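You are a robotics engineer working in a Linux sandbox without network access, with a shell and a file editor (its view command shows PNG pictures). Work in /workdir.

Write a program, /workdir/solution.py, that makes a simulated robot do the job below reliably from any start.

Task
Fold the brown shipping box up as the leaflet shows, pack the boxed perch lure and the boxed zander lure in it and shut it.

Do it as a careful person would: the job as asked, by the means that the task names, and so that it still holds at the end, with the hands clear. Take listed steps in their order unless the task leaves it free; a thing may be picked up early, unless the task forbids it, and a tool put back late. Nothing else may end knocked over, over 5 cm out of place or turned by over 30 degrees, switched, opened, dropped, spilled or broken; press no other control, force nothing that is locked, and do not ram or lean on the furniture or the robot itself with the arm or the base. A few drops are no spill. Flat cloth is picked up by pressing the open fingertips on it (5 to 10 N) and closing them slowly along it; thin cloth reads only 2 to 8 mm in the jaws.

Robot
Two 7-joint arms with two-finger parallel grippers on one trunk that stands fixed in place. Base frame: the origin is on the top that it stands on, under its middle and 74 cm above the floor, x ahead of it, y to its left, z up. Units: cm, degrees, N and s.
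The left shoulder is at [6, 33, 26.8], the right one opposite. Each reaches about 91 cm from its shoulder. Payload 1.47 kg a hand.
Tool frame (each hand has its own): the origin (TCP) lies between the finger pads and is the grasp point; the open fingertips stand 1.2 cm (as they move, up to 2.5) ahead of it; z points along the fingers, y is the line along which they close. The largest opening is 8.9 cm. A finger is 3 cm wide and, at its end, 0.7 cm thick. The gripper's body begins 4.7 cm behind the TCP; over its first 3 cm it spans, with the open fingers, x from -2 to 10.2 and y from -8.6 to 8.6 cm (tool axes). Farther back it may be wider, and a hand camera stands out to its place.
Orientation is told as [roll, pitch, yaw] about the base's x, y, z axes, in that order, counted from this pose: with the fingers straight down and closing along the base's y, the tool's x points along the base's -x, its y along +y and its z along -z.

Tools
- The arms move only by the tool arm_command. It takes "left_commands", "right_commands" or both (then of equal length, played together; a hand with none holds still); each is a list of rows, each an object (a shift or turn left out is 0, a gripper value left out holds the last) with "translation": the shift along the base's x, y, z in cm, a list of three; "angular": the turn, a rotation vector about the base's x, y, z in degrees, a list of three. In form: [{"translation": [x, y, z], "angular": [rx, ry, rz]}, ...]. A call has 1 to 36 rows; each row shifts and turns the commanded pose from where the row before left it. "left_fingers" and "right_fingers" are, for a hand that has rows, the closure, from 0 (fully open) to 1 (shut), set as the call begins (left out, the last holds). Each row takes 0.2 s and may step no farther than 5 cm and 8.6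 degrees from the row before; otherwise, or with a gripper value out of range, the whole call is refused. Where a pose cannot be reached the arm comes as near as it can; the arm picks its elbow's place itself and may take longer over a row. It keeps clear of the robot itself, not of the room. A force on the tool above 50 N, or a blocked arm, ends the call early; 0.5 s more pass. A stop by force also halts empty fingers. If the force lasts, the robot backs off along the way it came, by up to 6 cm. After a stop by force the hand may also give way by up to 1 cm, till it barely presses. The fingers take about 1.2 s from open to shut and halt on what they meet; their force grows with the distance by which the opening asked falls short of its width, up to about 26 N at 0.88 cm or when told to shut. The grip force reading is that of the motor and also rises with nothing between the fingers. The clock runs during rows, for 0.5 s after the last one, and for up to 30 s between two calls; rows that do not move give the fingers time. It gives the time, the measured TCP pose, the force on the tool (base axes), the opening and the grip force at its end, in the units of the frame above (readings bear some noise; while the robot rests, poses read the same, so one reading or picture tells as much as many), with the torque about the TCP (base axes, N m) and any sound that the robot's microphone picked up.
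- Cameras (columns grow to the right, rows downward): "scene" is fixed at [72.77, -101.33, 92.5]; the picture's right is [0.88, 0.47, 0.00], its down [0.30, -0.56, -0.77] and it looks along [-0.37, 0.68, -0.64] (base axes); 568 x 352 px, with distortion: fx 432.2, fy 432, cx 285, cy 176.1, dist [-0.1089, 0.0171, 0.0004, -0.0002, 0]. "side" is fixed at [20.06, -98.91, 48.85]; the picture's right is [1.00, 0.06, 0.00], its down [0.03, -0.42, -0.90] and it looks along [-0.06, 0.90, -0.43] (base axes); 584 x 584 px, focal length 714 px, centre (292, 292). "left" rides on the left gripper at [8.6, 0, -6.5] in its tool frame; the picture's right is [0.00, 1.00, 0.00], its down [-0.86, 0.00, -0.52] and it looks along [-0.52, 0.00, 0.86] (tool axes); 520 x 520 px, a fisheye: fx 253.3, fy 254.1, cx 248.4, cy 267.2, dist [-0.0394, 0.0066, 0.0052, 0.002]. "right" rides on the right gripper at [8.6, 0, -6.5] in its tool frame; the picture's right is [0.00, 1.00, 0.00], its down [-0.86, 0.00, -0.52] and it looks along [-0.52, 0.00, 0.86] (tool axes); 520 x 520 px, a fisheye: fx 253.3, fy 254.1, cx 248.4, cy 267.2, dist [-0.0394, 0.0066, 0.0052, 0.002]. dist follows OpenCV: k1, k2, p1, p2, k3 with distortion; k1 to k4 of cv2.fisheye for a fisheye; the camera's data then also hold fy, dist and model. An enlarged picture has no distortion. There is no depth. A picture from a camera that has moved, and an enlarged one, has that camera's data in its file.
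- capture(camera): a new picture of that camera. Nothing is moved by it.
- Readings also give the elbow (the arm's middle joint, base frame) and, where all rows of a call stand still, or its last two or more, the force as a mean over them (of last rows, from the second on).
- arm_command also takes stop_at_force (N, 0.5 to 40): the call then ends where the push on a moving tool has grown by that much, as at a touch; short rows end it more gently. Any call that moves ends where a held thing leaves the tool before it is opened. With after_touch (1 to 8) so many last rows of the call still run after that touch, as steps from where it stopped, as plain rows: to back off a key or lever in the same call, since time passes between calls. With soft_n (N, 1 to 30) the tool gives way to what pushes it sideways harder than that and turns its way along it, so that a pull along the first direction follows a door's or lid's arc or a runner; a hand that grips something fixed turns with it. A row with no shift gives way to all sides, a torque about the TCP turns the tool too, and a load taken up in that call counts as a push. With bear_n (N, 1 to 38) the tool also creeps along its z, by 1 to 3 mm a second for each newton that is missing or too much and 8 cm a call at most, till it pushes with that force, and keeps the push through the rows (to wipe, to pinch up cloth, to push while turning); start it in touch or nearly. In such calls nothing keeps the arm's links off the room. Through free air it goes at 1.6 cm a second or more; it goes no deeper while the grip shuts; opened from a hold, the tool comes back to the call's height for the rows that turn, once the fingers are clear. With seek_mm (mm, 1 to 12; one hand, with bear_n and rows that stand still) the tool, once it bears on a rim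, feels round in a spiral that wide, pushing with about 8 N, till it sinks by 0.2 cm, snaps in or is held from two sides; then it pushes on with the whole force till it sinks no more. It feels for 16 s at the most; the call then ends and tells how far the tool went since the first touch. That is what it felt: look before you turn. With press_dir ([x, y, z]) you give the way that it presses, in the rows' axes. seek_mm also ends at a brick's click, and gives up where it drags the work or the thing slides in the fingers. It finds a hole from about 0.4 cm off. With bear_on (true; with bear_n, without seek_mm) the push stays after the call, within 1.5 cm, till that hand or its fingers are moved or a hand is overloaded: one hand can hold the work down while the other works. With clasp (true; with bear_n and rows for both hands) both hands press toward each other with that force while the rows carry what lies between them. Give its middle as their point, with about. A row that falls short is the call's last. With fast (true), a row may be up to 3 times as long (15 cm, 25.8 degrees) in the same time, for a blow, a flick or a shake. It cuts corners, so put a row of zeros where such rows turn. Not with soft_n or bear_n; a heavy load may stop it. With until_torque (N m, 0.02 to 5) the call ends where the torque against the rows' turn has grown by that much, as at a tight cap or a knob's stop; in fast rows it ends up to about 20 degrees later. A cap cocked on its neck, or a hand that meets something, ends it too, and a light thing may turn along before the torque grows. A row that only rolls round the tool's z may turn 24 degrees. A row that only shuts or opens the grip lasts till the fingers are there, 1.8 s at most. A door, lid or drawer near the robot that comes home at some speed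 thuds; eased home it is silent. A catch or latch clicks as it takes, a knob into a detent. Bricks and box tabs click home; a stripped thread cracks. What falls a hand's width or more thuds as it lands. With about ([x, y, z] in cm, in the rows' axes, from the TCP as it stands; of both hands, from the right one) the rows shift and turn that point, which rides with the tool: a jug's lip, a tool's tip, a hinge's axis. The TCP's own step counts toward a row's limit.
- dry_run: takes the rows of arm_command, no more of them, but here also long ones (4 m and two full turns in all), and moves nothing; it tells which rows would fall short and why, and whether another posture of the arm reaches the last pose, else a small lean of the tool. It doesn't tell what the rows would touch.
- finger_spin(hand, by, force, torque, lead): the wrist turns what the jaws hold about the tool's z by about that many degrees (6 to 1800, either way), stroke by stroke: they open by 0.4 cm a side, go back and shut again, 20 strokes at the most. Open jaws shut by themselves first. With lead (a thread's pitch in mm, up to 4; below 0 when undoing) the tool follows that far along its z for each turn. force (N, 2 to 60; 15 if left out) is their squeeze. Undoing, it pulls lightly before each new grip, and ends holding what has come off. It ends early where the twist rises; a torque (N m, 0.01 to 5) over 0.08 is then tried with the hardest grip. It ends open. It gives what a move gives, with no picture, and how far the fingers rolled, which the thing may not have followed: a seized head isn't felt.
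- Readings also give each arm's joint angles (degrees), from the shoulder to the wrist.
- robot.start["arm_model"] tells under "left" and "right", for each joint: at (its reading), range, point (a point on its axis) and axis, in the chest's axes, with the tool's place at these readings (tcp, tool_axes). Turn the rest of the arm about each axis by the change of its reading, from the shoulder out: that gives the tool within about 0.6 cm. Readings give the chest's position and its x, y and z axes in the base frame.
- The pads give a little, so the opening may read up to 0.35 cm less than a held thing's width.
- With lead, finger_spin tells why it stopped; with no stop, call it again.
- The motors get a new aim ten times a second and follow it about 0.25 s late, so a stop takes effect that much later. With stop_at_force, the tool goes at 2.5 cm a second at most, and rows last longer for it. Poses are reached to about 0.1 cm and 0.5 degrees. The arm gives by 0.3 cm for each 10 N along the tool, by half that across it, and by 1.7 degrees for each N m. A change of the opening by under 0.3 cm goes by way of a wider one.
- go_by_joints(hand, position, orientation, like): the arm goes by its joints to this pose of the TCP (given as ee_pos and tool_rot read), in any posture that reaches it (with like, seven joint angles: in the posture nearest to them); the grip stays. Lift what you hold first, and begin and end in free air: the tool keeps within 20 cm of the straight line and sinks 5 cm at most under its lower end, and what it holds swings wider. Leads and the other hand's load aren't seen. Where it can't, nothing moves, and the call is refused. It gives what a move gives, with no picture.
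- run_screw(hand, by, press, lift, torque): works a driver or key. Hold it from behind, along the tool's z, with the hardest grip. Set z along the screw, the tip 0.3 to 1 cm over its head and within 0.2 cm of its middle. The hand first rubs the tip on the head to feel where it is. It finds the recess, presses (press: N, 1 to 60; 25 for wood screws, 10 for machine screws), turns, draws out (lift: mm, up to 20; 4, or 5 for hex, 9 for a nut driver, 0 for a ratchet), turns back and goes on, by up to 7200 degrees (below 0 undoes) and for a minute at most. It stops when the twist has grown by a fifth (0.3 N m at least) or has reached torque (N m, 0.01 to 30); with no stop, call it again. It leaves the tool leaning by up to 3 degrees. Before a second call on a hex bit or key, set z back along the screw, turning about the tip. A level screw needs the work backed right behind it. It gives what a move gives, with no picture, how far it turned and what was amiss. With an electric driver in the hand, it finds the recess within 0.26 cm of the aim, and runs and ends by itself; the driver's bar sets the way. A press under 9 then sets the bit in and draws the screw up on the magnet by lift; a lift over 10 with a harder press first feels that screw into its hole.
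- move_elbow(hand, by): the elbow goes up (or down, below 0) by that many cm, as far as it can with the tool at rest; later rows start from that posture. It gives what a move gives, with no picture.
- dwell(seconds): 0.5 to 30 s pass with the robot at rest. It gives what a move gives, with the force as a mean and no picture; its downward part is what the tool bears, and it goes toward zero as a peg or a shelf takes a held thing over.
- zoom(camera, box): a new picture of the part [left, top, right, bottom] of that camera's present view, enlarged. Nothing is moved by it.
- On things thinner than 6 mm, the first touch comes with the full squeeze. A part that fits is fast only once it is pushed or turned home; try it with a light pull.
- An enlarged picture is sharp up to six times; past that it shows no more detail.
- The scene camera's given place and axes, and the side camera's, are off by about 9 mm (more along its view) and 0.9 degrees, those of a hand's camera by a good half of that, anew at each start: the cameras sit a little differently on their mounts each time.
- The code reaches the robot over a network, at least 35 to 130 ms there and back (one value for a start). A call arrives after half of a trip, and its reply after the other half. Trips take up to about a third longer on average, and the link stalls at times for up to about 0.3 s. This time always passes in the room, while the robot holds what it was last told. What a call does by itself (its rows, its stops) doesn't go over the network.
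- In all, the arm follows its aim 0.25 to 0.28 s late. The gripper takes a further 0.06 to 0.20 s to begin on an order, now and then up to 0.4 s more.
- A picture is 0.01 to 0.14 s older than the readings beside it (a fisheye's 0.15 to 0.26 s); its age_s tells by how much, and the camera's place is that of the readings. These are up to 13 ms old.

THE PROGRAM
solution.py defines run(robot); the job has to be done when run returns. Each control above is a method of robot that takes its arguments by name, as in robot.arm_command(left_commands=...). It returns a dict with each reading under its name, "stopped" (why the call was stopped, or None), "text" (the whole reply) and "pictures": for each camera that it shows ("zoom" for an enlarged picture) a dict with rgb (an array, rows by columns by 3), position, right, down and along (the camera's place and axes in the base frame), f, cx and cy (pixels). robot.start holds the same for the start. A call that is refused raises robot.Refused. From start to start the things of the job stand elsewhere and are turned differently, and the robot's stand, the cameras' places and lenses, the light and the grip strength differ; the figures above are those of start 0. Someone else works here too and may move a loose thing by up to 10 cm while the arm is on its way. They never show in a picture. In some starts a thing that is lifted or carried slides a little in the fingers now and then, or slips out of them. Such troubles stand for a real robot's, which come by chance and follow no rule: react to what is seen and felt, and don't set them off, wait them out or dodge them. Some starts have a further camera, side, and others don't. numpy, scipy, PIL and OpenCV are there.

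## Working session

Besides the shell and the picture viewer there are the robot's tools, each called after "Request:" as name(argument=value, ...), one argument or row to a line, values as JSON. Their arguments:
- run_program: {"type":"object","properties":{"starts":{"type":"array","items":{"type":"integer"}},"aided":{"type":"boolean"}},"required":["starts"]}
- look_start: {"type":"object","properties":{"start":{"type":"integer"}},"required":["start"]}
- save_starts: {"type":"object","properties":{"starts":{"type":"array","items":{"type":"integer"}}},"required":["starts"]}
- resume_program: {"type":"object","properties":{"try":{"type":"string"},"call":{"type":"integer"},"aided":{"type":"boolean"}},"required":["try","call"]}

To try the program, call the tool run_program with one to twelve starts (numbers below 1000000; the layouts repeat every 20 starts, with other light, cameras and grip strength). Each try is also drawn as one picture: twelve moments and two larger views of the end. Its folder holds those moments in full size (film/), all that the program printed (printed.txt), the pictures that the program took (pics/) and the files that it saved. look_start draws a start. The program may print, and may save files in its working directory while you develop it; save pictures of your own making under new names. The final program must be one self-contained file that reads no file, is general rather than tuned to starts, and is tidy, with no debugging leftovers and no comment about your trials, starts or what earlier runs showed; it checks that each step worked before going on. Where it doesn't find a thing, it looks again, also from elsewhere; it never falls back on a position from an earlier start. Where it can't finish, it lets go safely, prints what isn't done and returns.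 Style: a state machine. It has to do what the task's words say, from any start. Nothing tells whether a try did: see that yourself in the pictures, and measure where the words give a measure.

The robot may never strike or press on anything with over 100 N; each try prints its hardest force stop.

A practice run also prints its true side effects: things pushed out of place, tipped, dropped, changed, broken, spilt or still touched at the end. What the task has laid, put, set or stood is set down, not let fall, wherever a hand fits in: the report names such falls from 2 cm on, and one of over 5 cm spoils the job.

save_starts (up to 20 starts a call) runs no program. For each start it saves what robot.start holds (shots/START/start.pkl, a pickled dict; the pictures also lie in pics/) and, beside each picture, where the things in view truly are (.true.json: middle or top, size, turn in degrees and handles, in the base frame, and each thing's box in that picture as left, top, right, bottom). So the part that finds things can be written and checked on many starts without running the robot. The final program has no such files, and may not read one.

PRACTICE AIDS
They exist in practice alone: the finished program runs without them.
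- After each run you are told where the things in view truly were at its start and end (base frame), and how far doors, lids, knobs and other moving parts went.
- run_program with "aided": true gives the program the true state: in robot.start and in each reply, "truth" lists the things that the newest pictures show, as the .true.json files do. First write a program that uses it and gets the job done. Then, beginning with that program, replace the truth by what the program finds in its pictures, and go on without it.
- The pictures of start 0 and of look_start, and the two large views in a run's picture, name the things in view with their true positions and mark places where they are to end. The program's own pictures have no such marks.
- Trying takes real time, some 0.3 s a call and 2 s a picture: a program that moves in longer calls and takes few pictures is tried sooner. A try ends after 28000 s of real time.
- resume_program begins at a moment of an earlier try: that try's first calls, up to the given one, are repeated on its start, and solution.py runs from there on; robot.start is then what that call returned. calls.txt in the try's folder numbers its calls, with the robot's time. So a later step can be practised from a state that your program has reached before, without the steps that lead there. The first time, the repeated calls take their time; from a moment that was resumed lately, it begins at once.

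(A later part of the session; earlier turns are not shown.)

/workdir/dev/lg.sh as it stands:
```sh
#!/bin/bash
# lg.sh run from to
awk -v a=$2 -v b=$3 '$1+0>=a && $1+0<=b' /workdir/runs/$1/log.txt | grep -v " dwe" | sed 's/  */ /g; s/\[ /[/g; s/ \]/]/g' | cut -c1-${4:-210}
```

Request:
run_program(
  starts=[45,53,56,50,54,55,58,59],
  aided=true,
)

```text
start 45: the program ran to its end; ended at 1315 s after 646 calls; force stops 0; side effects: none; picture: runs/067_start45/film.png
truly, at the start (base frame, cm): brown shipping box middle [9.3, -15.2, 0.2], turned -4.0 degrees; boxed perch lure middle [10.5, -51.1, 1.9], turned -87.0 degrees; brown shipping box inside top [9.3, -15.0, 0.3], turned -4.0 degrees; boxed zander lure middle [19.1, -50.7, 1.9], turned -87.0 degrees; shipping box leaflet middle [52.6, -19.8, 13.3], turned -91.0 degrees; order board middle [18.3, -50.7, 0.6], turned -87.0 degrees; brown shipping box right back ear middle [22.3, -6.8, 0.2], turned to 0.0 degrees (shut 90.0, open 0.0); brown shipping box right lid wing middle [21.7, 3.3, 0.2], turned to 0.0 degrees (shut 90.0, open 0.0); boxed roach lure middle [27.7, -50.2, 1.9], turned -87.0 degrees; brown shipping box right side middle [21.8, -16.0, 0.2], turned to -0.0 degrees (shut 90.0, open 0.0); brown shipping box right front ear middle [21.1, -25.3, 0.2], turned to -0.0 degrees (shut 90.0, open 0.0); brown shipping box inner wall middle [8.2, -31.6, 0.2], turned to 0.0 degrees (shut 90.0, open 0.0)
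truly, at the end (base frame, cm): brown shipping box middle [30.1, -2.7, 0.2], turned 177.0 degrees; boxed perch lure middle [30.3, -0.6, 1.3], turned 177.0 degrees; brown shipping box inside top [30.1, -2.9, 0.3], turned 177.0 degrees; boxed zander lure middle [29.9, -6.3, 1.3], turned -3.0 degrees; brown shipping box wall top middle [30.5, 3.6, 6.3], turned to 81.3 degrees (shut 90.0, open 0.0); brown shipping box lid middle [30.1, -3.5, 6.3], turned to 91.3 degrees (shut 90.0, open 0.0); brown shipping box lid flap middle [30.4, 2.8, 3.8], turned to 88.5 degrees (shut 90.0, open 0.0); brown shipping box inner wall middle [30.5, 3.2, 3.3], turned to 97.9 degrees (shut 90.0, open 0.0); brown shipping box front wall middle [30.5, 3.9, 3.2], turned to 89.6 degrees (shut 90.0, open 0.0); brown shipping box left front ear middle [36.9, 3.2, 3.2], turned to 89.6 degrees (shut 90.0, open 0.0); brown shipping box back wall middle [29.7, -9.5, 3.2], turned to 87.9 degrees (shut 90.0, open 0.0); brown shipping box right front ear middle [24.0, 4.0, 3.2], turned to 89.6 degrees (shut 90.0, open 0.0); brown shipping box left back ear middle [36.2, -9.5, 3.2], turned to 89.5 degrees (shut 90.0, open 0.0); brown shipping box right back ear middle [23.2, -8.7, 3.2], turned to 89.6 degrees (shut 90.0, open 0.0); brown shipping box left lid wing middle [39.0, -3.7, 4.1], turned to 90.1 degrees (shut 90.0, open 0.0); brown shipping box right lid wing middle [21.2, -2.6, 4.1], turned to 91.1 degrees (shut 90.0, open 0.0)
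truly, parts that move: brown shipping box right back ear turns from 90 (shut) to 0 (open) degrees: 0 at the start, -27.9 to 147.6 on the way, 89.6 at the end; brown shipping box right lid wing turns from 90 (shut) to 0 (open) degrees: 0 at the start, 0 to 158.2 on the way, 91.1 at the end; brown shipping box right side turns from 90 (shut) to 0 (open) degrees: -0 at the start, -0 to 147 on the way, 89.2 at the end; brown shipping box right front ear turns from 90 (shut) to 0 (open) degrees: -0 at the start, -27.9 to 152.5 on the way, 89.6 at the end; brown shipping box inner wall turns from 90 (shut) to 0 (open) degrees: 0 at the start, 0 to 110.1 on the way, 97.9 at the end; brown shipping box lid flap turns from 90 (shut) to 0 (open) degrees: -0 at the start, -0 to 136.7 on the way, 88.5 at the end; brown shipping box lid turns from 90 (shut) to 0 (open) degrees: -0 at the start, -5.8 to 91.4 on the way, 91.3 at the end; brown shipping box front wall turns from 90 (shut) to 0 (open) degrees: -0 at the start, -0.1 to 90.5 on the way, 89.6 at the end
214 Setback: the right arm cannot go there.
220 Not done yet: fold the right back ear in.
292     measure fw 49/51 wt 48/57 iw 36/24 lead 66 OFF
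526 Setback: the right arm cannot go there.
532 Setback: the right arm cannot go there.
557 Setback: the right arm cannot go there.
643 The box is folded, packed and shut.

start 53: the program ran to its end; ended at 1323 s after 659 calls; force stops 0; side effects: none; picture: runs/067_start53/film.png
truly, at the start (base frame, cm): brown shipping box middle [12.2, -18.0, 0.2], turned 14.0 degrees; boxed perch lure middle [16.0, -50.7, 1.9], turned 101.0 degrees; brown shipping box inside top [12.1, -17.8, 0.3], turned 14.0 degrees; boxed zander lure middle [7.6, -52.4, 1.9], turned 101.0 degrees; shipping box leaflet middle [51.2, -25.3, 13.3], turned -91.0 degrees; brown shipping box right back ear middle [22.0, -6.1, 0.2], turned to 0.0 degrees (shut 90.0, open 0.0); brown shipping box right side middle [24.3, -15.1, 0.2], turned to -0.0 degrees (shut 90.0, open 0.0); boxed roach lure middle [-0.9, -54.0, 1.9], turned 101.0 degrees; order board middle [8.3, -52.2, 0.6], turned 101.0 degrees; brown shipping box right front ear middle [26.4, -24.1, 0.2], turned to -0.0 degrees (shut 90.0, open 0.0); brown shipping box right lid wing middle [18.4, 3.3, 0.2], turned to 0.0 degrees (shut 90.0, open 0.0); brown shipping box back wall middle [9.8, -8.6, 0.2], turned to -0.0 degrees (shut 90.0, open 0.0); brown shipping box lid middle [7.7, 0.4, 0.2], turned to -0.0 degrees (shut 90.0, open 0.0); brown shipping box inner wall middle [16.1, -34.0, 0.2], turned to 0.0 degrees (shut 90.0, open 0.0)
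truly, at the end (base frame, cm): brown shipping box middle [27.1, -5.9, 0.2], turned -176.0 degrees; boxed zander lure middle [27.5, -9.6, 1.3], turned -177.0 degrees; brown shipping box wall top middle [26.6, 0.4, 6.3], turned to 84.0 degrees (shut 90.0, open 0.0); brown shipping box lid middle [27.1, -6.6, 6.3], turned to 91.4 degrees (shut 90.0, open 0.0); brown shipping box lid flap middle [26.7, -0.4, 3.8], turned to 88.4 degrees (shut 90.0, open 0.0); brown shipping box inner wall middle [26.7, 0.0, 3.3], turned to 95.3 degrees (shut 90.0, open 0.0); brown shipping box front wall middle [26.6, 0.7, 3.2], turned to 89.6 degrees (shut 90.0, open 0.0); brown shipping box back wall middle [27.5, -12.7, 3.2], turned to 87.9 degrees (shut 90.0, open 0.0); brown shipping box right front ear middle [20.2, 0.0, 3.2], turned to 89.6 degrees (shut 90.0, open 0.0); brown shipping box left back ear middle [33.9, -11.8, 3.2], turned to 89.5 degrees (shut 90.0, open 0.0); brown shipping box right back ear middle [21.0, -12.7, 3.2], turned to 89.5 degrees (shut 90.0, open 0.0); brown shipping box left lid wing middle [35.9, -5.7, 4.1], turned to 91.9 degrees (shut 90.0, open 0.0); brown shipping box right lid wing middle [18.1, -6.9, 4.1], turned to 89.9 degrees (shut 90.0, open 0.0); brown shipping box left side middle [36.5, -5.3, 3.2], turned to 89.7 degrees (shut 90.0, open 0.0); brown shipping box right side middle [17.7, -6.5, 3.2], turned to 89.6 degrees (shut 90.0, open 0.0); shipping box leaflet middle [51.2, -25.3, 13.3], turned -91.0 degrees
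truly, parts that move: brown shipping box right back ear turns from 90 (shut) to 0 (open) degrees: 0 at the start, -32.7 to 151.2 on the way, 89.5 at the end; brown shipping box right side turns from 90 (shut) to 0 (open) degrees: -0 at the start, -0 to 148.3 on the way, 89.6 at the end; brown shipping box right front ear turns from 90 (shut) to 0 (open) degrees: -0 at the start, -32.8 to 150.9 on the way, 89.6 at the end; brown shipping box right lid wing turns from 90 (shut) to 0 (open) degrees: 0 at the start, 0 to 160.1 on the way, 89.9 at the end; brown shipping box back wall turns from 90 (shut) to 0 (open) degrees: -0 at the start, -0.6 to 90.4 on the way, 87.9 at the end; brown shipping box lid turns from 90 (shut) to 0 (open) degrees: -0 at the start, -6.2 to 91.5 on the way, 91.4 at the end; brown shipping box inner wall turns from 90 (shut) to 0 (open) degrees: 0 at the start, 0 to 108.8 on the way, 95.3 at the end; brown shipping box lid flap turns from 90 (shut) to 0 (open) degrees: -0 at the start, -0 to 134.9 on the way, 88.4 at the end
302     measure fw 48/51 wt 48/57 iw 37/25 lead 69 OFF
557 Setback: the right arm cannot go there.
584 Setback: the right arm cannot go there.
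590 Setback: the right arm cannot go there.
656 The box is folded, packed and shut.

start 56: the program ran to its end; ended at 1151 s after 561 calls; force stops 0; side effects: none; picture: runs/067_start56/film.png
truly, at the start (base frame, cm): brown shipping box middle [16.7, -14.1, 0.2], turned -20.0 degrees; boxed perch lure middle [8.6, -69.3, 1.9], turned -14.0 degrees; brown shipping box inside top [16.7, -14.0, 0.3], turned -20.0 degrees; boxed zander lure middle [10.6, -61.0, 1.9], turned -14.0 degrees; shipping box leaflet middle [51.6, -13.6, 13.3], turned -86.0 degrees; order board middle [10.5, -61.7, 0.6], turned -14.0 degrees; boxed roach lure middle [12.7, -52.6, 1.9], turned -14.0 degrees; brown shipping box right lid wing middle [33.9, 0.1, 0.2], turned to 0.0 degrees (shut 90.0, open 0.0); brown shipping box right back ear middle [31.6, -9.8, 0.2], turned to 0.0 degrees (shut 90.0, open 0.0); brown shipping box lid flap middle [26.3, 11.8, 0.2], turned to -0.0 degrees (shut 90.0, open 0.0); brown shipping box lid middle [23.3, 3.6, 0.2], turned to -0.0 degrees (shut 90.0, open 0.0); brown shipping box right side middle [28.4, -18.4, 0.2], turned to -0.0 degrees (shut 90.0, open 0.0); brown shipping box back wall middle [20.1, -5.0, 0.2], turned to -0.0 degrees (shut 90.0, open 0.0); brown shipping box left lid wing middle [12.9, 7.8, 0.2], turned to 0.0 degrees (shut 90.0, open 0.0); brown shipping box right front ear middle [25.1, -27.1, 0.2], turned to -0.0 degrees (shut 90.0, open 0.0); brown shipping box inner wall middle [11.0, -29.5, 0.2], turned to 0.0 degrees (shut 90.0, open 0.0)
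truly, at the end (base frame, cm): brown shipping box middle [27.1, -2.9, 0.2], turned -180.0 degrees; boxed perch lure middle [26.9, -0.6, 1.3], turned -180.0 degrees; brown shipping box inside top [27.1, -3.1, 0.3], turned -180.0 degrees; boxed zander lure middle [27.1, -6.3, 1.3], turned -179.0 degrees; brown shipping box wall top middle [27.1, 3.4, 6.3], turned to 85.9 degrees (shut 90.0, open 0.0); brown shipping box lid flap middle [27.1, 2.6, 3.8], turned to 88.3 degrees (shut 90.0, open 0.0); brown shipping box lid middle [27.1, -3.6, 6.3], turned to 91.5 degrees (shut 90.0, open 0.0); brown shipping box front wall middle [27.1, 3.8, 3.2], turned to 89.6 degrees (shut 90.0, open 0.0); brown shipping box inner wall middle [27.1, 3.1, 3.3], turned to 93.4 degrees (shut 90.0, open 0.0); brown shipping box back wall middle [27.1, -9.7, 3.2], turned to 87.9 degrees (shut 90.0, open 0.0); brown shipping box left front ear middle [33.6, 3.4, 3.2], turned to 89.6 degrees (shut 90.0, open 0.0); brown shipping box right front ear middle [20.6, 3.4, 3.2], turned to 89.6 degrees (shut 90.0, open 0.0); brown shipping box left back ear middle [33.6, -9.2, 3.2], turned to 89.5 degrees (shut 90.0, open 0.0); brown shipping box right back ear middle [20.6, -9.3, 3.2], turned to 89.5 degrees (shut 90.0, open 0.0); brown shipping box left lid wing middle [36.1, -3.3, 4.1], turned to 90.5 degrees (shut 90.0, open 0.0); brown shipping box right lid wing middle [18.3, -3.3, 4.1], turned to 92.1 degrees (shut 90.0, open 0.0)
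truly, parts that move: brown shipping box right lid wing turns from 90 (shut) to 0 (open) degrees: 0 at the start, 0 to 159.9 on the way, 92.1 at the end; brown shipping box right back ear turns from 90 (shut) to 0 (open) degrees: 0 at the start, -37.2 to 147.8 on the way, 89.5 at the end; brown shipping box lid flap turns from 90 (shut) to 0 (open) degrees: -0 at the start, -0 to 135.5 on the way, 88.3 at the end; brown shipping box lid turns from 90 (shut) to 0 (open) degrees: -0 at the start, -8 to 91.5 on the way, 91.5 at the end; brown shipping box right side turns from 90 (shut) to 0 (open) degrees: -0 at the start, -0 to 149.3 on the way, 89.2 at the end; brown shipping box back wall turns from 90 (shut) to 0 (open) degrees: -0 at the start, -0.3 to 90.4 on the way, 87.9 at the end; brown shipping box left lid wing turns from 90 (shut) to 0 (open) degrees: 0 at the start, 0 to 159.7 on the way, 90.5 at the end; brown shipping box right front ear turns from 90 (shut) to 0 (open) degrees: -0 at the start, -37.2 to 152.4 on the way, 89.6 at the end
253     measure fw 50/51 wt 48/57 iw 47/23 lead 128 OFF
558 The box is folded, packed and shut.

start 50: the program ran to its end; ended at 1411 s after 704 calls; force stops 1, the hardest at 57 N; side effects: none; picture: runs/067_start50/film.png
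truly, at the start (base frame, cm): brown shipping box middle [8.3, 15.3, 0.2], turned 92.0 degrees; boxed perch lure middle [17.6, 53.5, 1.9], turned 84.0 degrees; brown shipping box inside top [8.1, 15.3, 0.3], turned 92.0 degrees; boxed zander lure middle [9.0, 54.3, 1.9], turned 84.0 degrees; boxed roach lure middle [0.5, 55.2, 1.9], turned 84.0 degrees; order board middle [9.8, 54.3, 0.6], turned 84.0 degrees; brown shipping box inner wall middle [24.7, 15.8, 0.2], turned to -0.0 degrees (shut 90.0, open 0.0); brown shipping box wall top middle [21.4, 15.7, 0.2], turned to -0.0 degrees (shut 90.0, open 0.0); brown shipping box left front ear middle [17.9, 3.1, 0.2], turned to -0.0 degrees (shut 90.0, open 0.0)
truly, at the end (base frame, cm): brown shipping box middle [23.9, 0.0, 0.2], turned -4.0 degrees; boxed perch lure middle [23.6, -2.3, 1.3], turned 173.0 degrees; brown shipping box inside top [23.9, 0.1, 0.3], turned -4.0 degrees; boxed zander lure middle [24.2, 3.5, 1.3], turned -5.0 degrees; brown shipping box wall top middle [23.4, -6.4, 6.3], turned to 82.5 degrees (shut 90.0, open 0.0); brown shipping box lid middle [23.9, 0.7, 6.3], turned to 91.4 degrees (shut 90.0, open 0.0); brown shipping box lid flap middle [23.5, -5.5, 3.8], turned to 88.4 degrees (shut 90.0, open 0.0); brown shipping box inner wall middle [23.4, -6.0, 3.3], turned to 96.8 degrees (shut 90.0, open 0.0); brown shipping box front wall middle [23.4, -6.7, 3.2], turned to 89.6 degrees (shut 90.0, open 0.0); brown shipping box right front ear middle [29.9, -6.8, 3.2], turned to 89.6 degrees (shut 90.0, open 0.0); brown shipping box back wall middle [24.4, 6.7, 3.2], turned to 87.9 degrees (shut 90.0, open 0.0); brown shipping box left front ear middle [17.0, -5.9, 3.2], turned to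 89.6 degrees (shut 90.0, open 0.0); brown shipping box right back ear middle [30.8, 5.8, 3.2], turned to 89.5 degrees (shut 90.0, open 0.0); brown shipping box right lid wing middle [32.8, -0.3, 4.1], turned to 90.4 degrees (shut 90.0, open 0.0); brown shipping box left lid wing middle [15.1, 1.0, 4.1], turned to 91.9 degrees (shut 90.0, open 0.0); brown shipping box right side middle [33.3, -0.7, 3.2], turned to 89.6 degrees (shut 90.0, open 0.0)
truly, parts that move: brown shipping box inner wall turns from 90 (shut) to 0 (open) degrees: -0 at the start, -0 to 109.4 on the way, 96.8 at the end; brown shipping box wall top turns from 90 (shut) to 0 (open) degrees: -0 at the start, -0 to 98.2 on the way, 82.5 at the end; brown shipping box left front ear turns from 90 (shut) to 0 (open) degrees: -0 at the start, -36.4 to 151.8 on the way, 89.6 at the end; brown shipping box front wall turns from 90 (shut) to 0 (open) degrees: -0 at the start, -0.1 to 90.4 on the way, 89.6 at the end; brown shipping box right front ear turns from 90 (shut) to 0 (open) degrees: -0 at the start, -47.3 to 150.4 on the way, 89.6 at the end; brown shipping box right side turns from 90 (shut) to 0 (open) degrees: -0 at the start, -0 to 151.9 on the way, 89.6 at the end; brown shipping box left side turns from 90 (shut) to 0 (open) degrees: -0 at the start, -0 to 149.1 on the way, 90.1 at the end; brown shipping box back wall turns from 90 (shut) to 0 (open) degrees: -0 at the start, -0.8 to 90.4 on the way, 87.9 at the end
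59 Setback: stopped in row 3 (left hand): the force on the tool passed its limit at 57 N (the readings are from after the stop); the 
65 Not done yet: raise the right side.
337     measure fw 50/51 wt 48/57 iw 35/26 lead 62 OFF
456 Setback: stopped in row 4 (right hand): the arm was blocked (upper arm on something outside); the commanded pose is now the measur
629 Setback: the left arm cannot go there.
701 The box is folded, packed and shut.

start 54: the program ran to its end; ended at 1348 s after 685 calls; force stops 1, the hardest at 50 N; side effects: none; picture: runs/067_start54/film.png
truly, at the start (base frame, cm): brown shipping box middle [18.2, 15.4, 0.2], turned 146.0 degrees; boxed perch lure middle [-0.3, 49.3, 1.9], turned -89.0 degrees; brown shipping box inside top [18.1, 15.2, 0.3], turned 146.0 degrees; boxed zander lure middle [8.3, 49.5, 1.9], turned -89.0 degrees; order board middle [7.5, 49.5, 0.6], turned -89.0 degrees; boxed roach lure middle [16.9, 49.7, 1.9], turned -89.0 degrees; brown shipping box left side middle [28.5, 8.4, 0.2], turned to -0.0 degrees (shut 90.0, open 0.0); brown shipping box left front ear middle [33.7, 16.1, 0.2], turned to -0.0 degrees (shut 90.0, open 0.0); brown shipping box left back ear middle [23.3, 0.8, 0.2], turned to 0.0 degrees (shut 90.0, open 0.0); brown shipping box left lid wing middle [16.7, -6.8, 0.2], turned to 0.0 degrees (shut 90.0, open 0.0); brown shipping box front wall middle [23.6, 23.5, 0.2], turned to -0.0 degrees (shut 90.0, open 0.0); brown shipping box wall top middle [25.5, 26.3, 0.2], turned to 0.0 degrees (shut 90.0, open 0.0); brown shipping box right front ear middle [13.0, 30.0, 0.2], turned to -0.0 degrees (shut 90.0, open 0.0); brown shipping box inner wall middle [27.3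, 29.0, 0.2], turned to 0.0 degrees (shut 90.0, open 0.0); brown shipping box back wall middle [12.7, 7.3, 0.2], turned to -0.0 degrees (shut 90.0, open 0.0)
truly, at the end (base frame, cm): brown shipping box middle [27.0, -5.8, 0.2], turned -174.0 degrees; boxed perch lure middle [27.0, -3.4, 1.3], turned 6.0 degrees; brown shipping box inside top [27.0, -5.9, 0.3], turned -174.0 degrees; boxed zander lure middle [27.3, -9.3, 1.3], turned -173.0 degrees; brown shipping box wall top middle [26.3, 0.6, 6.3], turned to 82.2 degrees (shut 90.0, open 0.0); brown shipping box lid middle [27.1, -6.5, 6.3], turned to 91.4 degrees (shut 90.0, open 0.0); brown shipping box lid flap middle [26.4, -0.3, 3.8], turned to 88.4 degrees (shut 90.0, open 0.0); brown shipping box inner wall middle [26.4, 0.2, 3.3], turned to 97.1 degrees (shut 90.0, open 0.0); brown shipping box front wall middle [26.3, 0.9, 3.2], turned to 89.6 degrees (shut 90.0, open 0.0); brown shipping box left front ear middle [32.8, 1.3, 3.2], turned to 89.6 degrees (shut 90.0, open 0.0); brown shipping box back wall middle [27.8, -12.5, 3.2], turned to 87.9 degrees (shut 90.0, open 0.0); brown shipping box right front ear middle [19.9, -0.2, 3.2], turned to 89.6 degrees (shut 90.0, open 0.0); brown shipping box left back ear middle [34.2, -11.3, 3.2], turned to 89.5 degrees (shut 90.0, open 0.0); brown shipping box right back ear middle [21.3, -12.8, 3.2], turned to 89.5 degrees (shut 90.0, open 0.0); brown shipping box left lid wing middle [36.0, -5.1, 4.1], turned to 89.6 degrees (shut 90.0, open 0.0); brown shipping box right lid wing middle [18.2, -7.1, 4.1], turned to 92.0 degrees (shut 90.0, open 0.0)
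truly, parts that move: brown shipping box left side turns from 90 (shut) to 0 (open) degrees: -0 at the start, -0 to 150.7 on the way, 89.2 at the end; brown shipping box left front ear turns from 90 (shut) to 0 (open) degrees: -0 at the start, -42.7 to 152.4 on the way, 89.6 at the end; brown shipping box left back ear turns from 90 (shut) to 0 (open) degrees: 0 at the start, -42.6 to 150.6 on the way, 89.5 at the end; brown shipping box left lid wing turns from 90 (shut) to 0 (open) degrees: 0 at the start, 0 to 161.3 on the way, 89.6 at the end; brown shipping box front wall turns from 90 (shut) to 0 (open) degrees: -0 at the start, -0 to 90.4 on the way, 89.6 at the end; brown shipping box wall top turns from 90 (shut) to 0 (open) degrees: 0 at the start, 0 to 98.2 on the way, 82.2 at the end; brown shipping box right front ear turns from 90 (shut) to 0 (open) degrees: -0 at the start, -58 to 147.4 on the way, 89.6 at the end; brown shipping box inner wall turns from 90 (shut) to 0 (open) degrees: 0 at the start, 0 to 109.4 on the way, 97.1 at the end
41 Setback: the left arm cannot go there.
47 Not done yet: raise the left side.
109 Setback: stopped in row 5 (right hand): the force on the tool passed its limit at 50 N (the readings are from after the stop); the
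115 Not done yet: raise the right side.
332     measure fw 51/52 wt 48/57 iw 35/25 lead 69 OFF
577 Setback: the left arm cannot go there.
682 The box is folded, packed and shut.

start 55: the program ran to its end; ended at 1075 s after 512 calls; force stops 0; side effects: none; picture: runs/067_start55/film.png
truly, at the start (base frame, cm): brown shipping box middle [33.1, 11.2, 0.2], turned 95.0 degrees; boxed perch lure middle [35.6, 51.5, 1.9], turned 107.0 degrees; brown shipping box inside top [33.0, 11.2, 0.3], turned 95.0 degrees; boxed zander lure middle [27.4, 48.9, 1.9], turned 107.0 degrees; order board middle [28.2, 49.1, 0.6], turned 107.0 degrees; brown shipping box left front ear middle [43.4, -0.4, 0.2], turned to -0.0 degrees (shut 90.0, open 0.0); brown shipping box left side middle [34.2, -1.2, 0.2], turned to -0.0 degrees (shut 90.0, open 0.0); brown shipping box front wall middle [42.8, 12.0, 0.2], turned to -0.0 degrees (shut 90.0, open 0.0); brown shipping box wall top middle [46.2, 12.3, 0.2], turned to -0.0 degrees (shut 90.0, open 0.0); boxed roach lure middle [19.2, 46.3, 1.9], turned 107.0 degrees; brown shipping box inner wall middle [49.5, 12.6, 0.2], turned to -0.0 degrees (shut 90.0, open 0.0); brown shipping box left back ear middle [25.0, -2.0, 0.2], turned to 0.0 degrees (shut 90.0, open 0.0); brown shipping box back wall middle [23.4, 10.3, 0.2], turned to -0.0 degrees (shut 90.0, open 0.0); brown shipping box right front ear middle [41.3, 24.4, 0.2], turned to -0.0 degrees (shut 90.0, open 0.0); brown shipping box right side middle [32.1, 23.6, 0.2], turned to -0.0 degrees (shut 90.0, open 0.0); brown shipping box right back ear middle [22.8, 22.8, 0.2], turned to 0.0 degrees (shut 90.0, open 0.0)
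truly, at the end (base frame, cm): brown shipping box middle [36.0, 9.5, 0.2], turned 174.0 degrees; boxed perch lure middle [36.4, 11.9, 1.3], turned 175.0 degrees; brown shipping box inside top [35.9, 9.4, 0.3], turned 174.0 degrees; boxed zander lure middle [35.7, 6.3, 1.3], turned -5.0 degrees; brown shipping box wall top middle [36.6, 15.8, 6.3], turned to 82.0 degrees (shut 90.0, open 0.0); brown shipping box lid middle [35.9, 8.8, 6.3], turned to 91.4 degrees (shut 90.0, open 0.0); brown shipping box lid flap middle [36.5, 15.0, 3.8], turned to 88.4 degrees (shut 90.0, open 0.0); brown shipping box inner wall middle [36.5, 15.5, 3.3], turned to 97.3 degrees (shut 90.0, open 0.0); brown shipping box front wall middle [36.6, 16.2, 3.2], turned to 89.6 degrees (shut 90.0, open 0.0); brown shipping box left front ear middle [43.0, 15.2, 3.2], turned to 89.6 degrees (shut 90.0, open 0.0); brown shipping box back wall middle [35.3, 2.8, 3.2], turned to 87.9 degrees (shut 90.0, open 0.0); brown shipping box right front ear middle [30.1, 16.5, 3.2], turned to 89.6 degrees (shut 90.0, open 0.0); brown shipping box left back ear middle [41.8, 2.6, 3.2], turned to 89.5 degrees (shut 90.0, open 0.0); brown shipping box right back ear middle [28.9, 3.8, 3.2], turned to 89.6 degrees (shut 90.0, open 0.0); brown shipping box left lid wing middle [44.8, 8.3, 4.1], turned to 90.5 degrees (shut 90.0, open 0.0); brown shipping box right lid wing middle [27.1, 10.0, 4.1], turned to 92.7 degrees (shut 90.0, open 0.0)
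truly, parts that move: brown shipping box left front ear turns from 90 (shut) to 0 (open) degrees: -0 at the start, -46 to 149.2 on the way, 89.6 at the end; brown shipping box left side turns from 90 (shut) to 0 (open) degrees: -0 at the start, -0 to 151.6 on the way, 89.4 at the end; brown shipping box front wall turns from 90 (shut) to 0 (open) degrees: -0 at the start, -0.1 to 90.4 on the way, 89.6 at the end; brown shipping box wall top turns from 90 (shut) to 0 (open) degrees: -0 at the start, -0 to 98.1 on the way, 82 at the end; brown shipping box inner wall turns from 90 (shut) to 0 (open) degrees: -0 at the start, -0 to 109.1 on the way, 97.3 at the end; brown shipping box left back ear turns from 90 (shut) to 0 (open) degrees: 0 at the start, -46 to 151.8 on the way, 89.5 at the end; brown shipping box back wall turns from 90 (shut) to 0 (open) degrees: -0 at the start, -1.4 to 90.4 on the way, 87.9 at the end; brown shipping box right front ear turns from 90 (shut) to 0 (open) degrees: -0 at the start, -44.4 to 152.9 on the way, 89.6 at the end
1 Setback: the left arm cannot go there.
226     measure fw 50/50 wt 48/57 iw 47/23 lead 41 OFF
509 The box is folded, packed and shut.

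start 58: the program ran to its end; ended at 1437 s after 726 calls; force stops 0; side effects: none; picture: runs/067_start58/film.png
truly, at the start (base frame, cm): brown shipping box middle [3.8, 13.5, 0.2], turned 173.0 degrees; boxed perch lure middle [11.0, 49.7, 1.9], turned 27.0 degrees; brown shipping box inside top [3.8, 13.4, 0.3], turned 173.0 degrees; boxed zander lure middle [7.1, 57.4, 1.9], turned 27.0 degrees; boxed roach lure middle [3.2, 65.0, 1.9], turned 27.0 degrees; order board middle [7.5, 56.6, 0.6], turned 27.0 degrees; brown shipping box left back ear middle [15.1, 2.9, 0.2], turned to 0.0 degrees (shut 90.0, open 0.0); brown shipping box left side middle [16.2, 12.1, 0.2], turned to -0.0 degrees (shut 90.0, open 0.0); brown shipping box inner wall middle [5.7, 29.9, 0.2], turned to 0.0 degrees (shut 90.0, open 0.0); brown shipping box left lid wing middle [12.6, -6.9, 0.2], turned to 0.0 degrees (shut 90.0, open 0.0)
truly, at the end (base frame, cm): brown shipping box middle [24.0, 11.7, 0.2], turned -8.0 degrees; boxed perch lure middle [23.8, 9.4, 1.3], turned -8.0 degrees; brown shipping box inside top [24.0, 11.9, 0.3], turned -8.0 degrees; boxed zander lure middle [24.5, 15.3, 1.3], turned 171.0 degrees; brown shipping box wall top middle [23.1, 5.4, 6.3], turned to 84.7 degrees (shut 90.0, open 0.0); brown shipping box lid middle [24.1, 12.4, 6.3], turned to 91.5 degrees (shut 90.0, open 0.0); brown shipping box lid flap middle [23.2, 6.3, 3.8], turned to 88.3 degrees (shut 90.0, open 0.0); brown shipping box inner wall middle [23.1, 5.8, 3.3], turned to 94.6 degrees (shut 90.0, open 0.0); brown shipping box front wall middle [23.0, 5.1, 3.2], turned to 89.6 degrees (shut 90.0, open 0.0); brown shipping box back wall middle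 [24.9, 18.4, 3.2], turned to 87.9 degrees (shut 90.0, open 0.0); brown shipping box right front ear middle [29.5, 4.5, 3.2], turned to 89.6 degrees (shut 90.0, open 0.0); brown shipping box left front ear middle [16.7, 6.4, 3.2], turned to 89.6 degrees (shut 90.0, open 0.0); brown shipping box right back ear middle [31.3, 17.1, 3.2], turned to 89.5 degrees (shut 90.0, open 0.0); brown shipping box left back ear middle [18.5, 18.9, 3.2], turned to 89.5 degrees (shut 90.0, open 0.0); brown shipping box right lid wing middle [32.8, 10.8, 4.1], turned to 93.0 degrees (shut 90.0, open 0.0); brown shipping box left lid wing middle [15.2, 13.4, 4.1], turned to 90.4 degrees (shut 90.0, open 0.0)
truly, parts that move: brown shipping box left back ear turns from 90 (shut) to 0 (open) degrees: 0 at the start, -45.9 to 151.8 on the way, 89.5 at the end; brown shipping box left side turns from 90 (shut) to 0 (open) degrees: -0 at the start, -0 to 151.6 on the way, 89.8 at the end; brown shipping box inner wall turns from 90 (shut) to 0 (open) degrees: 0 at the start, 0 to 109.3 on the way, 94.6 at the end; brown shipping box left lid wing turns from 90 (shut) to 0 (open) degrees: 0 at the start, 0 to 160.1 on the way, 90.4 at the end; brown shipping box left front ear turns from 90 (shut) to 0 (open) degrees: -0 at the start, -45.9 to 150.8 on the way, 89.6 at the end; brown shipping box front wall turns from 90 (shut) to 0 (open) degrees: -0 at the start, -0.1 to 90.5 on the way, 89.6 at the end; brown shipping box wall top turns from 90 (shut) to 0 (open) degrees: 0 at the start, 0 to 98.3 on the way, 84.7 at the end; brown shipping box back wall turns from 90 (shut) to 0 (open) degrees: -0 at the start, -0.5 to 90.4 on the way, 87.9 at the end
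73 Setback: the finger found nothing to bear on.
79 Not done yet: raise the left side.
352     measure fw 51/51 wt 48/57 iw 33/24 lead 46 OFF
639 Setback: the left arm cannot go there.
723 The box is folded, packed and shut.

start 59: the program ran to its end; ended at 1207 s after 599 calls; force stops 0; side effects: none; picture: runs/067_start59/film.png
truly, at the start (base frame, cm): brown shipping box middle [16.3, 13.5, 0.2], turned 70.0 degrees; boxed perch lure middle [5.4, 50.8, 1.9], turned -95.0 degrees; brown shipping box inside top [16.1, 13.6, 0.3], turned 70.0 degrees; boxed zander lure middle [13.9, 50.0, 1.9], turned -95.0 degrees; brown shipping box inner wall middle [31.8, 8.0, 0.2], turned to -0.0 degrees (shut 90.0, open 0.0); boxed roach lure middle [22.5, 49.2, 1.9], turned -95.0 degrees; brown shipping box wall top middle [28.6, 9.1, 0.2], turned to -0.0 degrees (shut 90.0, open 0.0); brown shipping box front wall middle [25.4, 10.2, 0.2], turned to -0.0 degrees (shut 90.0, open 0.0); brown shipping box left front ear middle [20.8, -1.3, 0.2], turned to -0.0 degrees (shut 90.0, open 0.0); brown shipping box right front ear middle [29.2, 22.1, 0.2], turned to -0.0 degrees (shut 90.0, open 0.0); order board middle [13.1, 50.1, 0.6], turned -95.0 degrees
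truly, at the end (base frame, cm): brown shipping box middle [30.1, -8.9, 0.2], turned -179.0 degrees; boxed perch lure middle [30.1, -6.6, 1.3], turned 0.0 degrees; brown shipping box inside top [30.1, -9.1, 0.3], turned -179.0 degrees; boxed zander lure middle [30.2, -12.0, 1.3], turned -180.0 degrees; brown shipping box wall top middle [30.0, -2.5, 6.3], turned to 82.3 degrees (shut 90.0, open 0.0); brown shipping box lid middle [30.1, -9.6, 6.3], turned to 91.4 degrees (shut 90.0, open 0.0); brown shipping box lid flap middle [30.0, -3.4, 3.8], turned to 88.4 degrees (shut 90.0, open 0.0); brown shipping box inner wall middle [30.0, -2.9, 3.3], turned to 96.9 degrees (shut 90.0, open 0.0); brown shipping box front wall middle [30.0, -2.2, 3.2], turned to 89.6 degrees (shut 90.0, open 0.0); brown shipping box back wall middle [30.2, -15.7, 3.2], turned to 87.9 degrees (shut 90.0, open 0.0); brown shipping box left front ear middle [36.5, -2.5, 3.2], turned to 89.6 degrees (shut 90.0, open 0.0); brown shipping box right front ear middle [23.5, -2.6, 3.2], turned to 89.6 degrees (shut 90.0, open 0.0); brown shipping box left back ear middle [36.6, -15.2, 3.2], turned to 89.5 degrees (shut 90.0, open 0.0); brown shipping box right back ear middle [23.7, -15.3, 3.2], turned to 89.5 degrees (shut 90.0, open 0.0); brown shipping box left lid wing middle [39.0, -9.2, 4.1], turned to 89.8 degrees (shut 90.0, open 0.0); brown shipping box right lid wing middle [21.2, -9.4, 4.1], turned to 90.9 degrees (shut 90.0, open 0.0)
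truly, parts that move: brown shipping box inner wall turns from 90 (shut) to 0 (open) degrees: -0 at the start, -0 to 108.6 on the way, 96.9 at the end; brown shipping box wall top turns from 90 (shut) to 0 (open) degrees: -0 at the start, -0 to 98.1 on the way, 82.3 at the end; brown shipping box front wall turns from 90 (shut) to 0 (open) degrees: -0 at the start, -0 to 90.4 on the way, 89.6 at the end; brown shipping box left front ear turns from 90 (shut) to 0 (open) degrees: -0 at the start, -40.4 to 152.7 on the way, 89.6 at the end; brown shipping box right front ear turns from 90 (shut) to 0 (open) degrees: -0 at the start, -49.6 to 153.5 on the way, 89.6 at the end; brown shipping box right side turns from 90 (shut) to 0 (open) degrees: -0 at the start, -0 to 152.5 on the way, 89.6 at the end; brown shipping box right back ear turns from 90 (shut) to 0 (open) degrees: 0 at the start, -49.5 to 151.3 on the way, 89.5 at the end; brown shipping box back wall turns from 90 (shut) to 0 (open) degrees: -0 at the start, -0.4 to 90.4 on the way, 87.9 at the end
258     measure fw 50/50 wt 48/57 iw 48/24 lead 52 OFF
596 The box is folded, packed and shut.
```

```bash
cd /workdir/dev; grep " look" ../runs/067_start53/log.txt | grep "p\[" | tail -2 | cut -c1-220; echo; ./lg.sh 067_start50 44 60 330; echo; ./lg.sh 067_start50 443 458 400
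```

```text
602  1197 look71 [24.1  0.  -6. ] bw=41 flap=77 fw=90 iw=96 lbe=86 lfe=90 ls=90 lw=92 rbe=87 rfe=90 rs=90 rw=90 wt=84 p[24.0, -2.3, 1.3]-6 z[24.1, 2.9, 10.0]-7
612  1215 look72 [24.1  0.2 -7. ] bw=39 flap=77 fw=90 iw=96 lbe=86 lfe=90 ls=90 lw=92 rbe=86 rfe=90 rs=90 rw=90 wt=84 p[24.0, -2.1, 1.3]-7 z[24.3, 3.9, 1.3]-7

 44 93 go_ l* tip[-2.5 3. 12.] F[0.1 0.6 0.2] o0.0 q[19 -54 61 159 41 55 38] dq1 
 45 96 go_ r* tip[18.6 0.1 10.1] F[-0.2 0.7 -0.7] o0.0 q[67 35 2 86 15 64 -23] dq2 
 49 97 look7 [20.8 6.6 85.] 
 49 97 track box moved [-0. 0.1 0.1] error [-0.1 0. -0.4] -0.0 quality 0.87 254 
 50 98 arm l* tip[-2.4 2.8 11.9] F[-0.7 0.3 0.1] o0.0 r* tip[18.5 -0.1 10.3] F[0. -0.4 -1.4] o0.0 
 51 104 arm stop_at_force=6 l* tip[-2.5 0.3 1.2] F[-0.1 -0.2 -0.1] o0.0 DEV12 q[-4 -25 88 163 39 19 42] mutual6.3 
 52 105 arm stop_at_force=2 l* tip[-2.5 0.1 0.7] F[0.5 -0.4 1.1] o0.0 (touch)
 53 107 arm bear_n=22 l* tip[-2.5 0.1 0.6] F[6.1 4.3 20.3] o0.0 
 55 108 look8 [20.8 6.5 85.] 
 55 108 track box moved [-0. -0. 0.1] error [-0.1 0.1 -0.3] -0.0 quality 0.93 113 
 56 113 arm stop_at_force=6 l tip[-2.5 0.1 0.6] F[6.8 2.8 23.4] o0.0 r* tip[17.8 0.1 0.8] F[-0.3 -0.1 -0.2] o0.0 
 57 116 arm stop_at_force=2 l tip[-2.5 0.1 0.6] F[6.4 3. 22.6] o0.0 r* tip[17.9 0.1 0.1] F[0. -0.5 0.7] o0.0 (touch)
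 58 118 arm l tip[-2.5 0.1 0.6] F[5.8 3.5 22.9] o0.0 r* tip[16.9 0.1 0.1] F[2.3 -0.6 1.6] o0.0 
 59 119 arm r* tip[16.7 0.1 0.1] F[-0.8 0.9 1.3] o0.0 stops so far: 1, the hardest at 57 N stopped in row 3 (left hand): the force on the tool passed its limit at 57 N (the readings are from after the stop); the commanded pose is now the mea 
 59 119 Setback: stopped in row 3 (left hand): the force on the tool passed its limit at 57 N (the readings are from after the stop); the commanded pose is now the measured one.

445 926 look53 [17.7 -15. -84.] fw=90 iw=97 lbe=87 lfe=90 ls=90 lw=92 rbe=88 rfe=90 rs=90 wt=82 
445 926 track box moved [-0.4 -0.1 -0.2] error [-0.1 -0.1 -0.6] -0.0 quality 0.92 254 
445 926 PLAY slide_box right .. at [17.6 -15.1 275.4] score 6.4 cpu 84
446 930 go_ r* tip[-9.4 0. 12.1] F[0.3 -0.2 -0.3] o3.6 q[8 -54 58 155 47 69 25] dq0 
450 931 look54 [17.7 -15. -84.] fw=90 iw=97 lbe=87 lfe=90 ls=90 lw=92 rbe=88 rfe=90 rs=90 wt=82 
450 931 track box moved [0. -0. 0.] error [-0.1 -0.2 -0.6] -0.0 quality 0.92 238 
451 932 arm r* tip[-9.4 -0. 12.1] F[-0. 0.6 -0.3] o3.6 
452 937 arm stop_at_force=6 r* tip[-9.3 -0.1 3.1] F[-0. -0.1 0.3] o3.6 
453 939 arm r* tip[-9.4 -0.1 3.1] F[-0.5 -0.4 1.] o0.3 
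454 942 arm r* tip[-8.2 -4.3 3.1] F[-0.3 -0.4 -0.1] o0.3 
455 944 arm r* tip[-8.2 -4.3 3.1] F[-0.7 -0. -0.4] o3.6 
456 946 arm r* tip[-8. -4.6 12.1] F[0.4 0.3 0.1] o3.6 the right upper arm leant on something, up to 78 N hardest press of base, trunk or arm so far: 77 N stops so far: 2, the hardest at 57 N 
456 946 Setback: stopped in row 4 (right hand): the arm was blocked (upper arm on something outside); the commanded pose is now the measured one.
458 950 arm r* tip[-8. -4.7 12.4] F[-0.2 0.5 0.9] o5.6 
```

```bash
cd /workdir/dev; ./lg.sh 067_start54 27 41 330; echo; ./lg.sh 067_start54 94 110 330; echo; ./lg.sh 067_start58 62 73 260; echo;  ./lg.sh 067_start45 199 214 330
```

```text
 27 60 arm r* tip[-17.5 6.7 15.9] F[-0.5 -0.2 -0.8] o0.0 
 30 61 look4 [27.8 3.5 141.] 
 30 61 track box moved [0.8 0.5 -4.9] error [-0. -0. 0.1] -0.0 quality 0.93 308 
 30 61 PLAY crease raise the left side [0] right .. at [27.8 3.5 141.1] score 5.3 cpu 11
 31 66 arm l* tip[6. -18.9 36.] F[-0.1 -0.5 0.7] o0.0 
 32 68 go_ r* tip[-18.6 0. 10.] F[-0.1 0.2 0.6] o0.0 q[40 3 -6 132 0 45 73] dq6 
 33 71 go_ l* tip[7.1 -0. 12.1] F[-0.9 0.8 -0.2] o0.0 q[8 -57 54 163 50 58 162] dq0 
 37 72 look5 [27.8 3.5 141.] 
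 37 72 track box moved [-0.2 0.1 0.3] error [-0.2 0.1 0.4] 0.0 quality 0.96 278 
 38 73 arm l* tip[7.2 0.1 12.2] F[0. -0.6 -0.3] o0.0 r* tip[-18.4 0. 10.] F[0.2 -1.2 0.1] o0.0 
 39 78 arm stop_at_force=6 l* tip[5.2 0.1 1.2] F[0.1 0.8 0.5] o0.0 DEV23 q[-2 -17 73 166 45 15 170] mutual22.7 
 40 80 arm stop_at_force=2 l* tip[5.1 0. 0.6] F[0.1 -0.2 2.1] o0.0 (touch)
 41 81 arm bear_n=22 l* tip[5. 0. 0.5] F[7.5 -4.9 22.2] o0.0 left hand out of reach, approached as far as the arm can: row 1 (row 1: the arm would meet the robot's body; short by 0.0 cm and 0.0 degrees) 
 41 81 Setback: the left arm cannot go there.

 94 190 go_ r* tip[7.8 15. 9.5] F[0.4 0.3 1.2] o0.0 q[-58 -39 100 122 30 63 90] dq1 
 95 192 go_ r* tip[18.6 -0.1 10.] F[0. -0.1 -0.3] o0.0 q[3 -55 58 160 50 67 124] dq1 
 96 198 go_ l* tip[-4.2 2.9 11.9] F[0.6 0.1 0.4] o0.0 q[40 -15 0 146 6 62 -158] dq1 
100 199 look12 [23.8 8.9 -104.] lbe=-19 lfe=-19 ls=86 
100 199 track box moved [-0.1 0.1 0.1] error [0. 0.1 0.6] 0.0 quality 0.94 276 
101 200 arm l* tip[-4.3 2.8 11.9] F[0.8 -0. -0.2] o0.0 r* tip[18.6 -0. 10.1] F[-0.6 0.5 0.2] o0.0 
102 205 arm stop_at_force=6 l* tip[-4.2 -0.1 1.1] F[0. -1. 1.] o0.0 
103 207 arm stop_at_force=2 l* tip[-4.2 -0.1 0.7] F[-0.1 -0.4 0.3] o0.0 (touch)
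104 209 arm bear_n=22 l* tip[-4.2 -0. 0.6] F[-3.5 -7.8 22.6] o0.0 
106 210 look13 [23.9 8.9 -104.] lbe=-19 lfe=-19 ls=86 
106 210 track box moved [0.1 0. -0.] error [0.1 0.1 0.5] 0.0 quality 0.95 122 
107 215 arm stop_at_force=6 l tip[-4.2 0. 0.6] F[-2.1 -7.5 21.2] o0.0 r* tip[17.7 -0.1 0.6] F[0. -0.5 0.1] o0.0 DEV19 q[-3 -22 74 164 46 30 132] mutual17.5 
108 217 arm stop_at_force=2 l tip[-4.2 0. 0.6] F[-2.3 -7.2 20.5] o0.0 r* tip[17.7 -0.1 0.] F[-0.4 -0.4 0.9] o0.0 (touch)
109 219 arm r* tip[17.2 -0.1 0.] F[-0.4 0.4 -0.9] o0.0 stops so far: 1, the hardest at 50 N stopped in row 5 (right hand): the force on the tool passed its limit at 50 N (the readings are from after the stop); the commanded pose is now the me 
109 219 Setback: stopped in row 5 (right hand): the force on the tool passed its limit at 50 N (the readings are from after the stop); the commanded pose is now the measured one.

 62 124 arm l* tip[-7.9 -36.4 32.9] F[-0. -0.2 0.1] o0.0 
 63 126 go_ r* tip[-18.4 -0.1 10.] F[0.2 -0. -0.6] o0.0 q[46 4 -9 131 1 45 57] dq9 
 64 129 go_ l* tip[-4.4 -17.4 16.9] F[0.3 0.1 -0.5] o0.0 q[1 -21 27 140 12 66 -35] dq2 
 65 131 go_ l* tip[7.2 0. 12.1] F[0.2 1. -0.2] o0.0 q[54 -30 21 160 3 42 -129] dq1 
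 69 132 look9 [24.2 0.5 160.] 
 69 132 track box moved [0.1 0.1 0.] error [-0. 0.1 -0.1] -0.0 quality 0.96 250 
 70 133 arm l* tip[7.1 -0.1 12.2] F[-0.2 0. -0.1] o0.0 r* tip[-18.6 -0.1 9.9] F[1.1 -0.3 -0.4] o0.0 
 71 138 arm stop_at_force=6 l* tip[5.1 0.1 1.3] F[0.5 -0.8 0.6] o0.0 
 72 140 arm stop_at_force=2 l* tip[5. 0.1 0.6] F[0.1 0.4 0.1] o0.0 (touch)
 73 142 arm bear_n=22 l* tip[4.9 0.1 0.5] F[-0. -1.9 8.8] o0.0 
 73 142 Setback: the finger found nothing to bear on.

199 434 arm r* tip[9.4 0. 12.1] F[0.8 -0.3 -0.5] o3.6 
200 439 arm stop_at_force=6 r* tip[9.4 -0. 3.2] F[-0.4 0.1 -0.1] o3.6 
201 441 arm r* tip[9.4 -0. 3.2] F[-0.4 -0.3 0.] o0.3 
202 449 arm r* tip[-10.5 8.8 3.1] F[0.1 -0.3 1.] o0.3 
203 450 arm r* tip[-11.7 11.6 3.2] F[0.2 -0.5 2.6] o0.3 
204 452 arm r* tip[-11.7 11.6 3.1] F[-0. 0.1 0.7] o3.6 
205 454 arm r* tip[-11.8 11.6 14.2] F[-1.2 0. 0.9] o3.6 
208 455 look23 [24. -9.1 16.] lbe=85 lfe=87 ls=87 rbe=-11 rfe=88 rs=85 
208 455 track box moved [-0. -0.1 0.] error [-0. 0. 0.4] -0.0 quality 0.95 294 
208 455 PLAY fold_ear fold the right back ear in [3] left !. at [24. -9.1 16.4] score 2.6 cpu 45
209 460 arm l* tip[19.4 26.7 36.] F[0.2 -1.6 0.8] o0.0 r* tip[9.4 0. 14.2] F[0.4 0.1 0.4] o0.0 
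210 462 go_ l* tip[47.9 27. 50.3] F[0.6 -0.1 0.1] o0.0 q[18 -21 -8 120 -61 32 16] dq2 
211 464 go_ l* tip[34. 12.3 32.4] F[0.5 -0. -0.7] o0.0 q[39 -10 -32 120 -132 -29 -5] dq2 
212 466 go_ l* tip[16.5 10.1 9.2] F[0.2 -0.9 0.3] o0.0 q[71 15 -50 128 -130 -38 0] dq2 
213 468 go_ r* tip[-4.6 4.7 8.9] F[-0.1 0.5 -1.] o0.0 q[110 16 -76 140 48 84 64] dq3 
214 468 go_by_joints REFUSED it found no way there; nothing moved position=[30.8, -21.6, 14.3] orientation=[-0.0, -14.0, 106.4] like=[126.9, 67.5, -121.7, 156.8, 61.8, 91.5, 39.7]
214 468 Setback: the right arm cannot go there.
```

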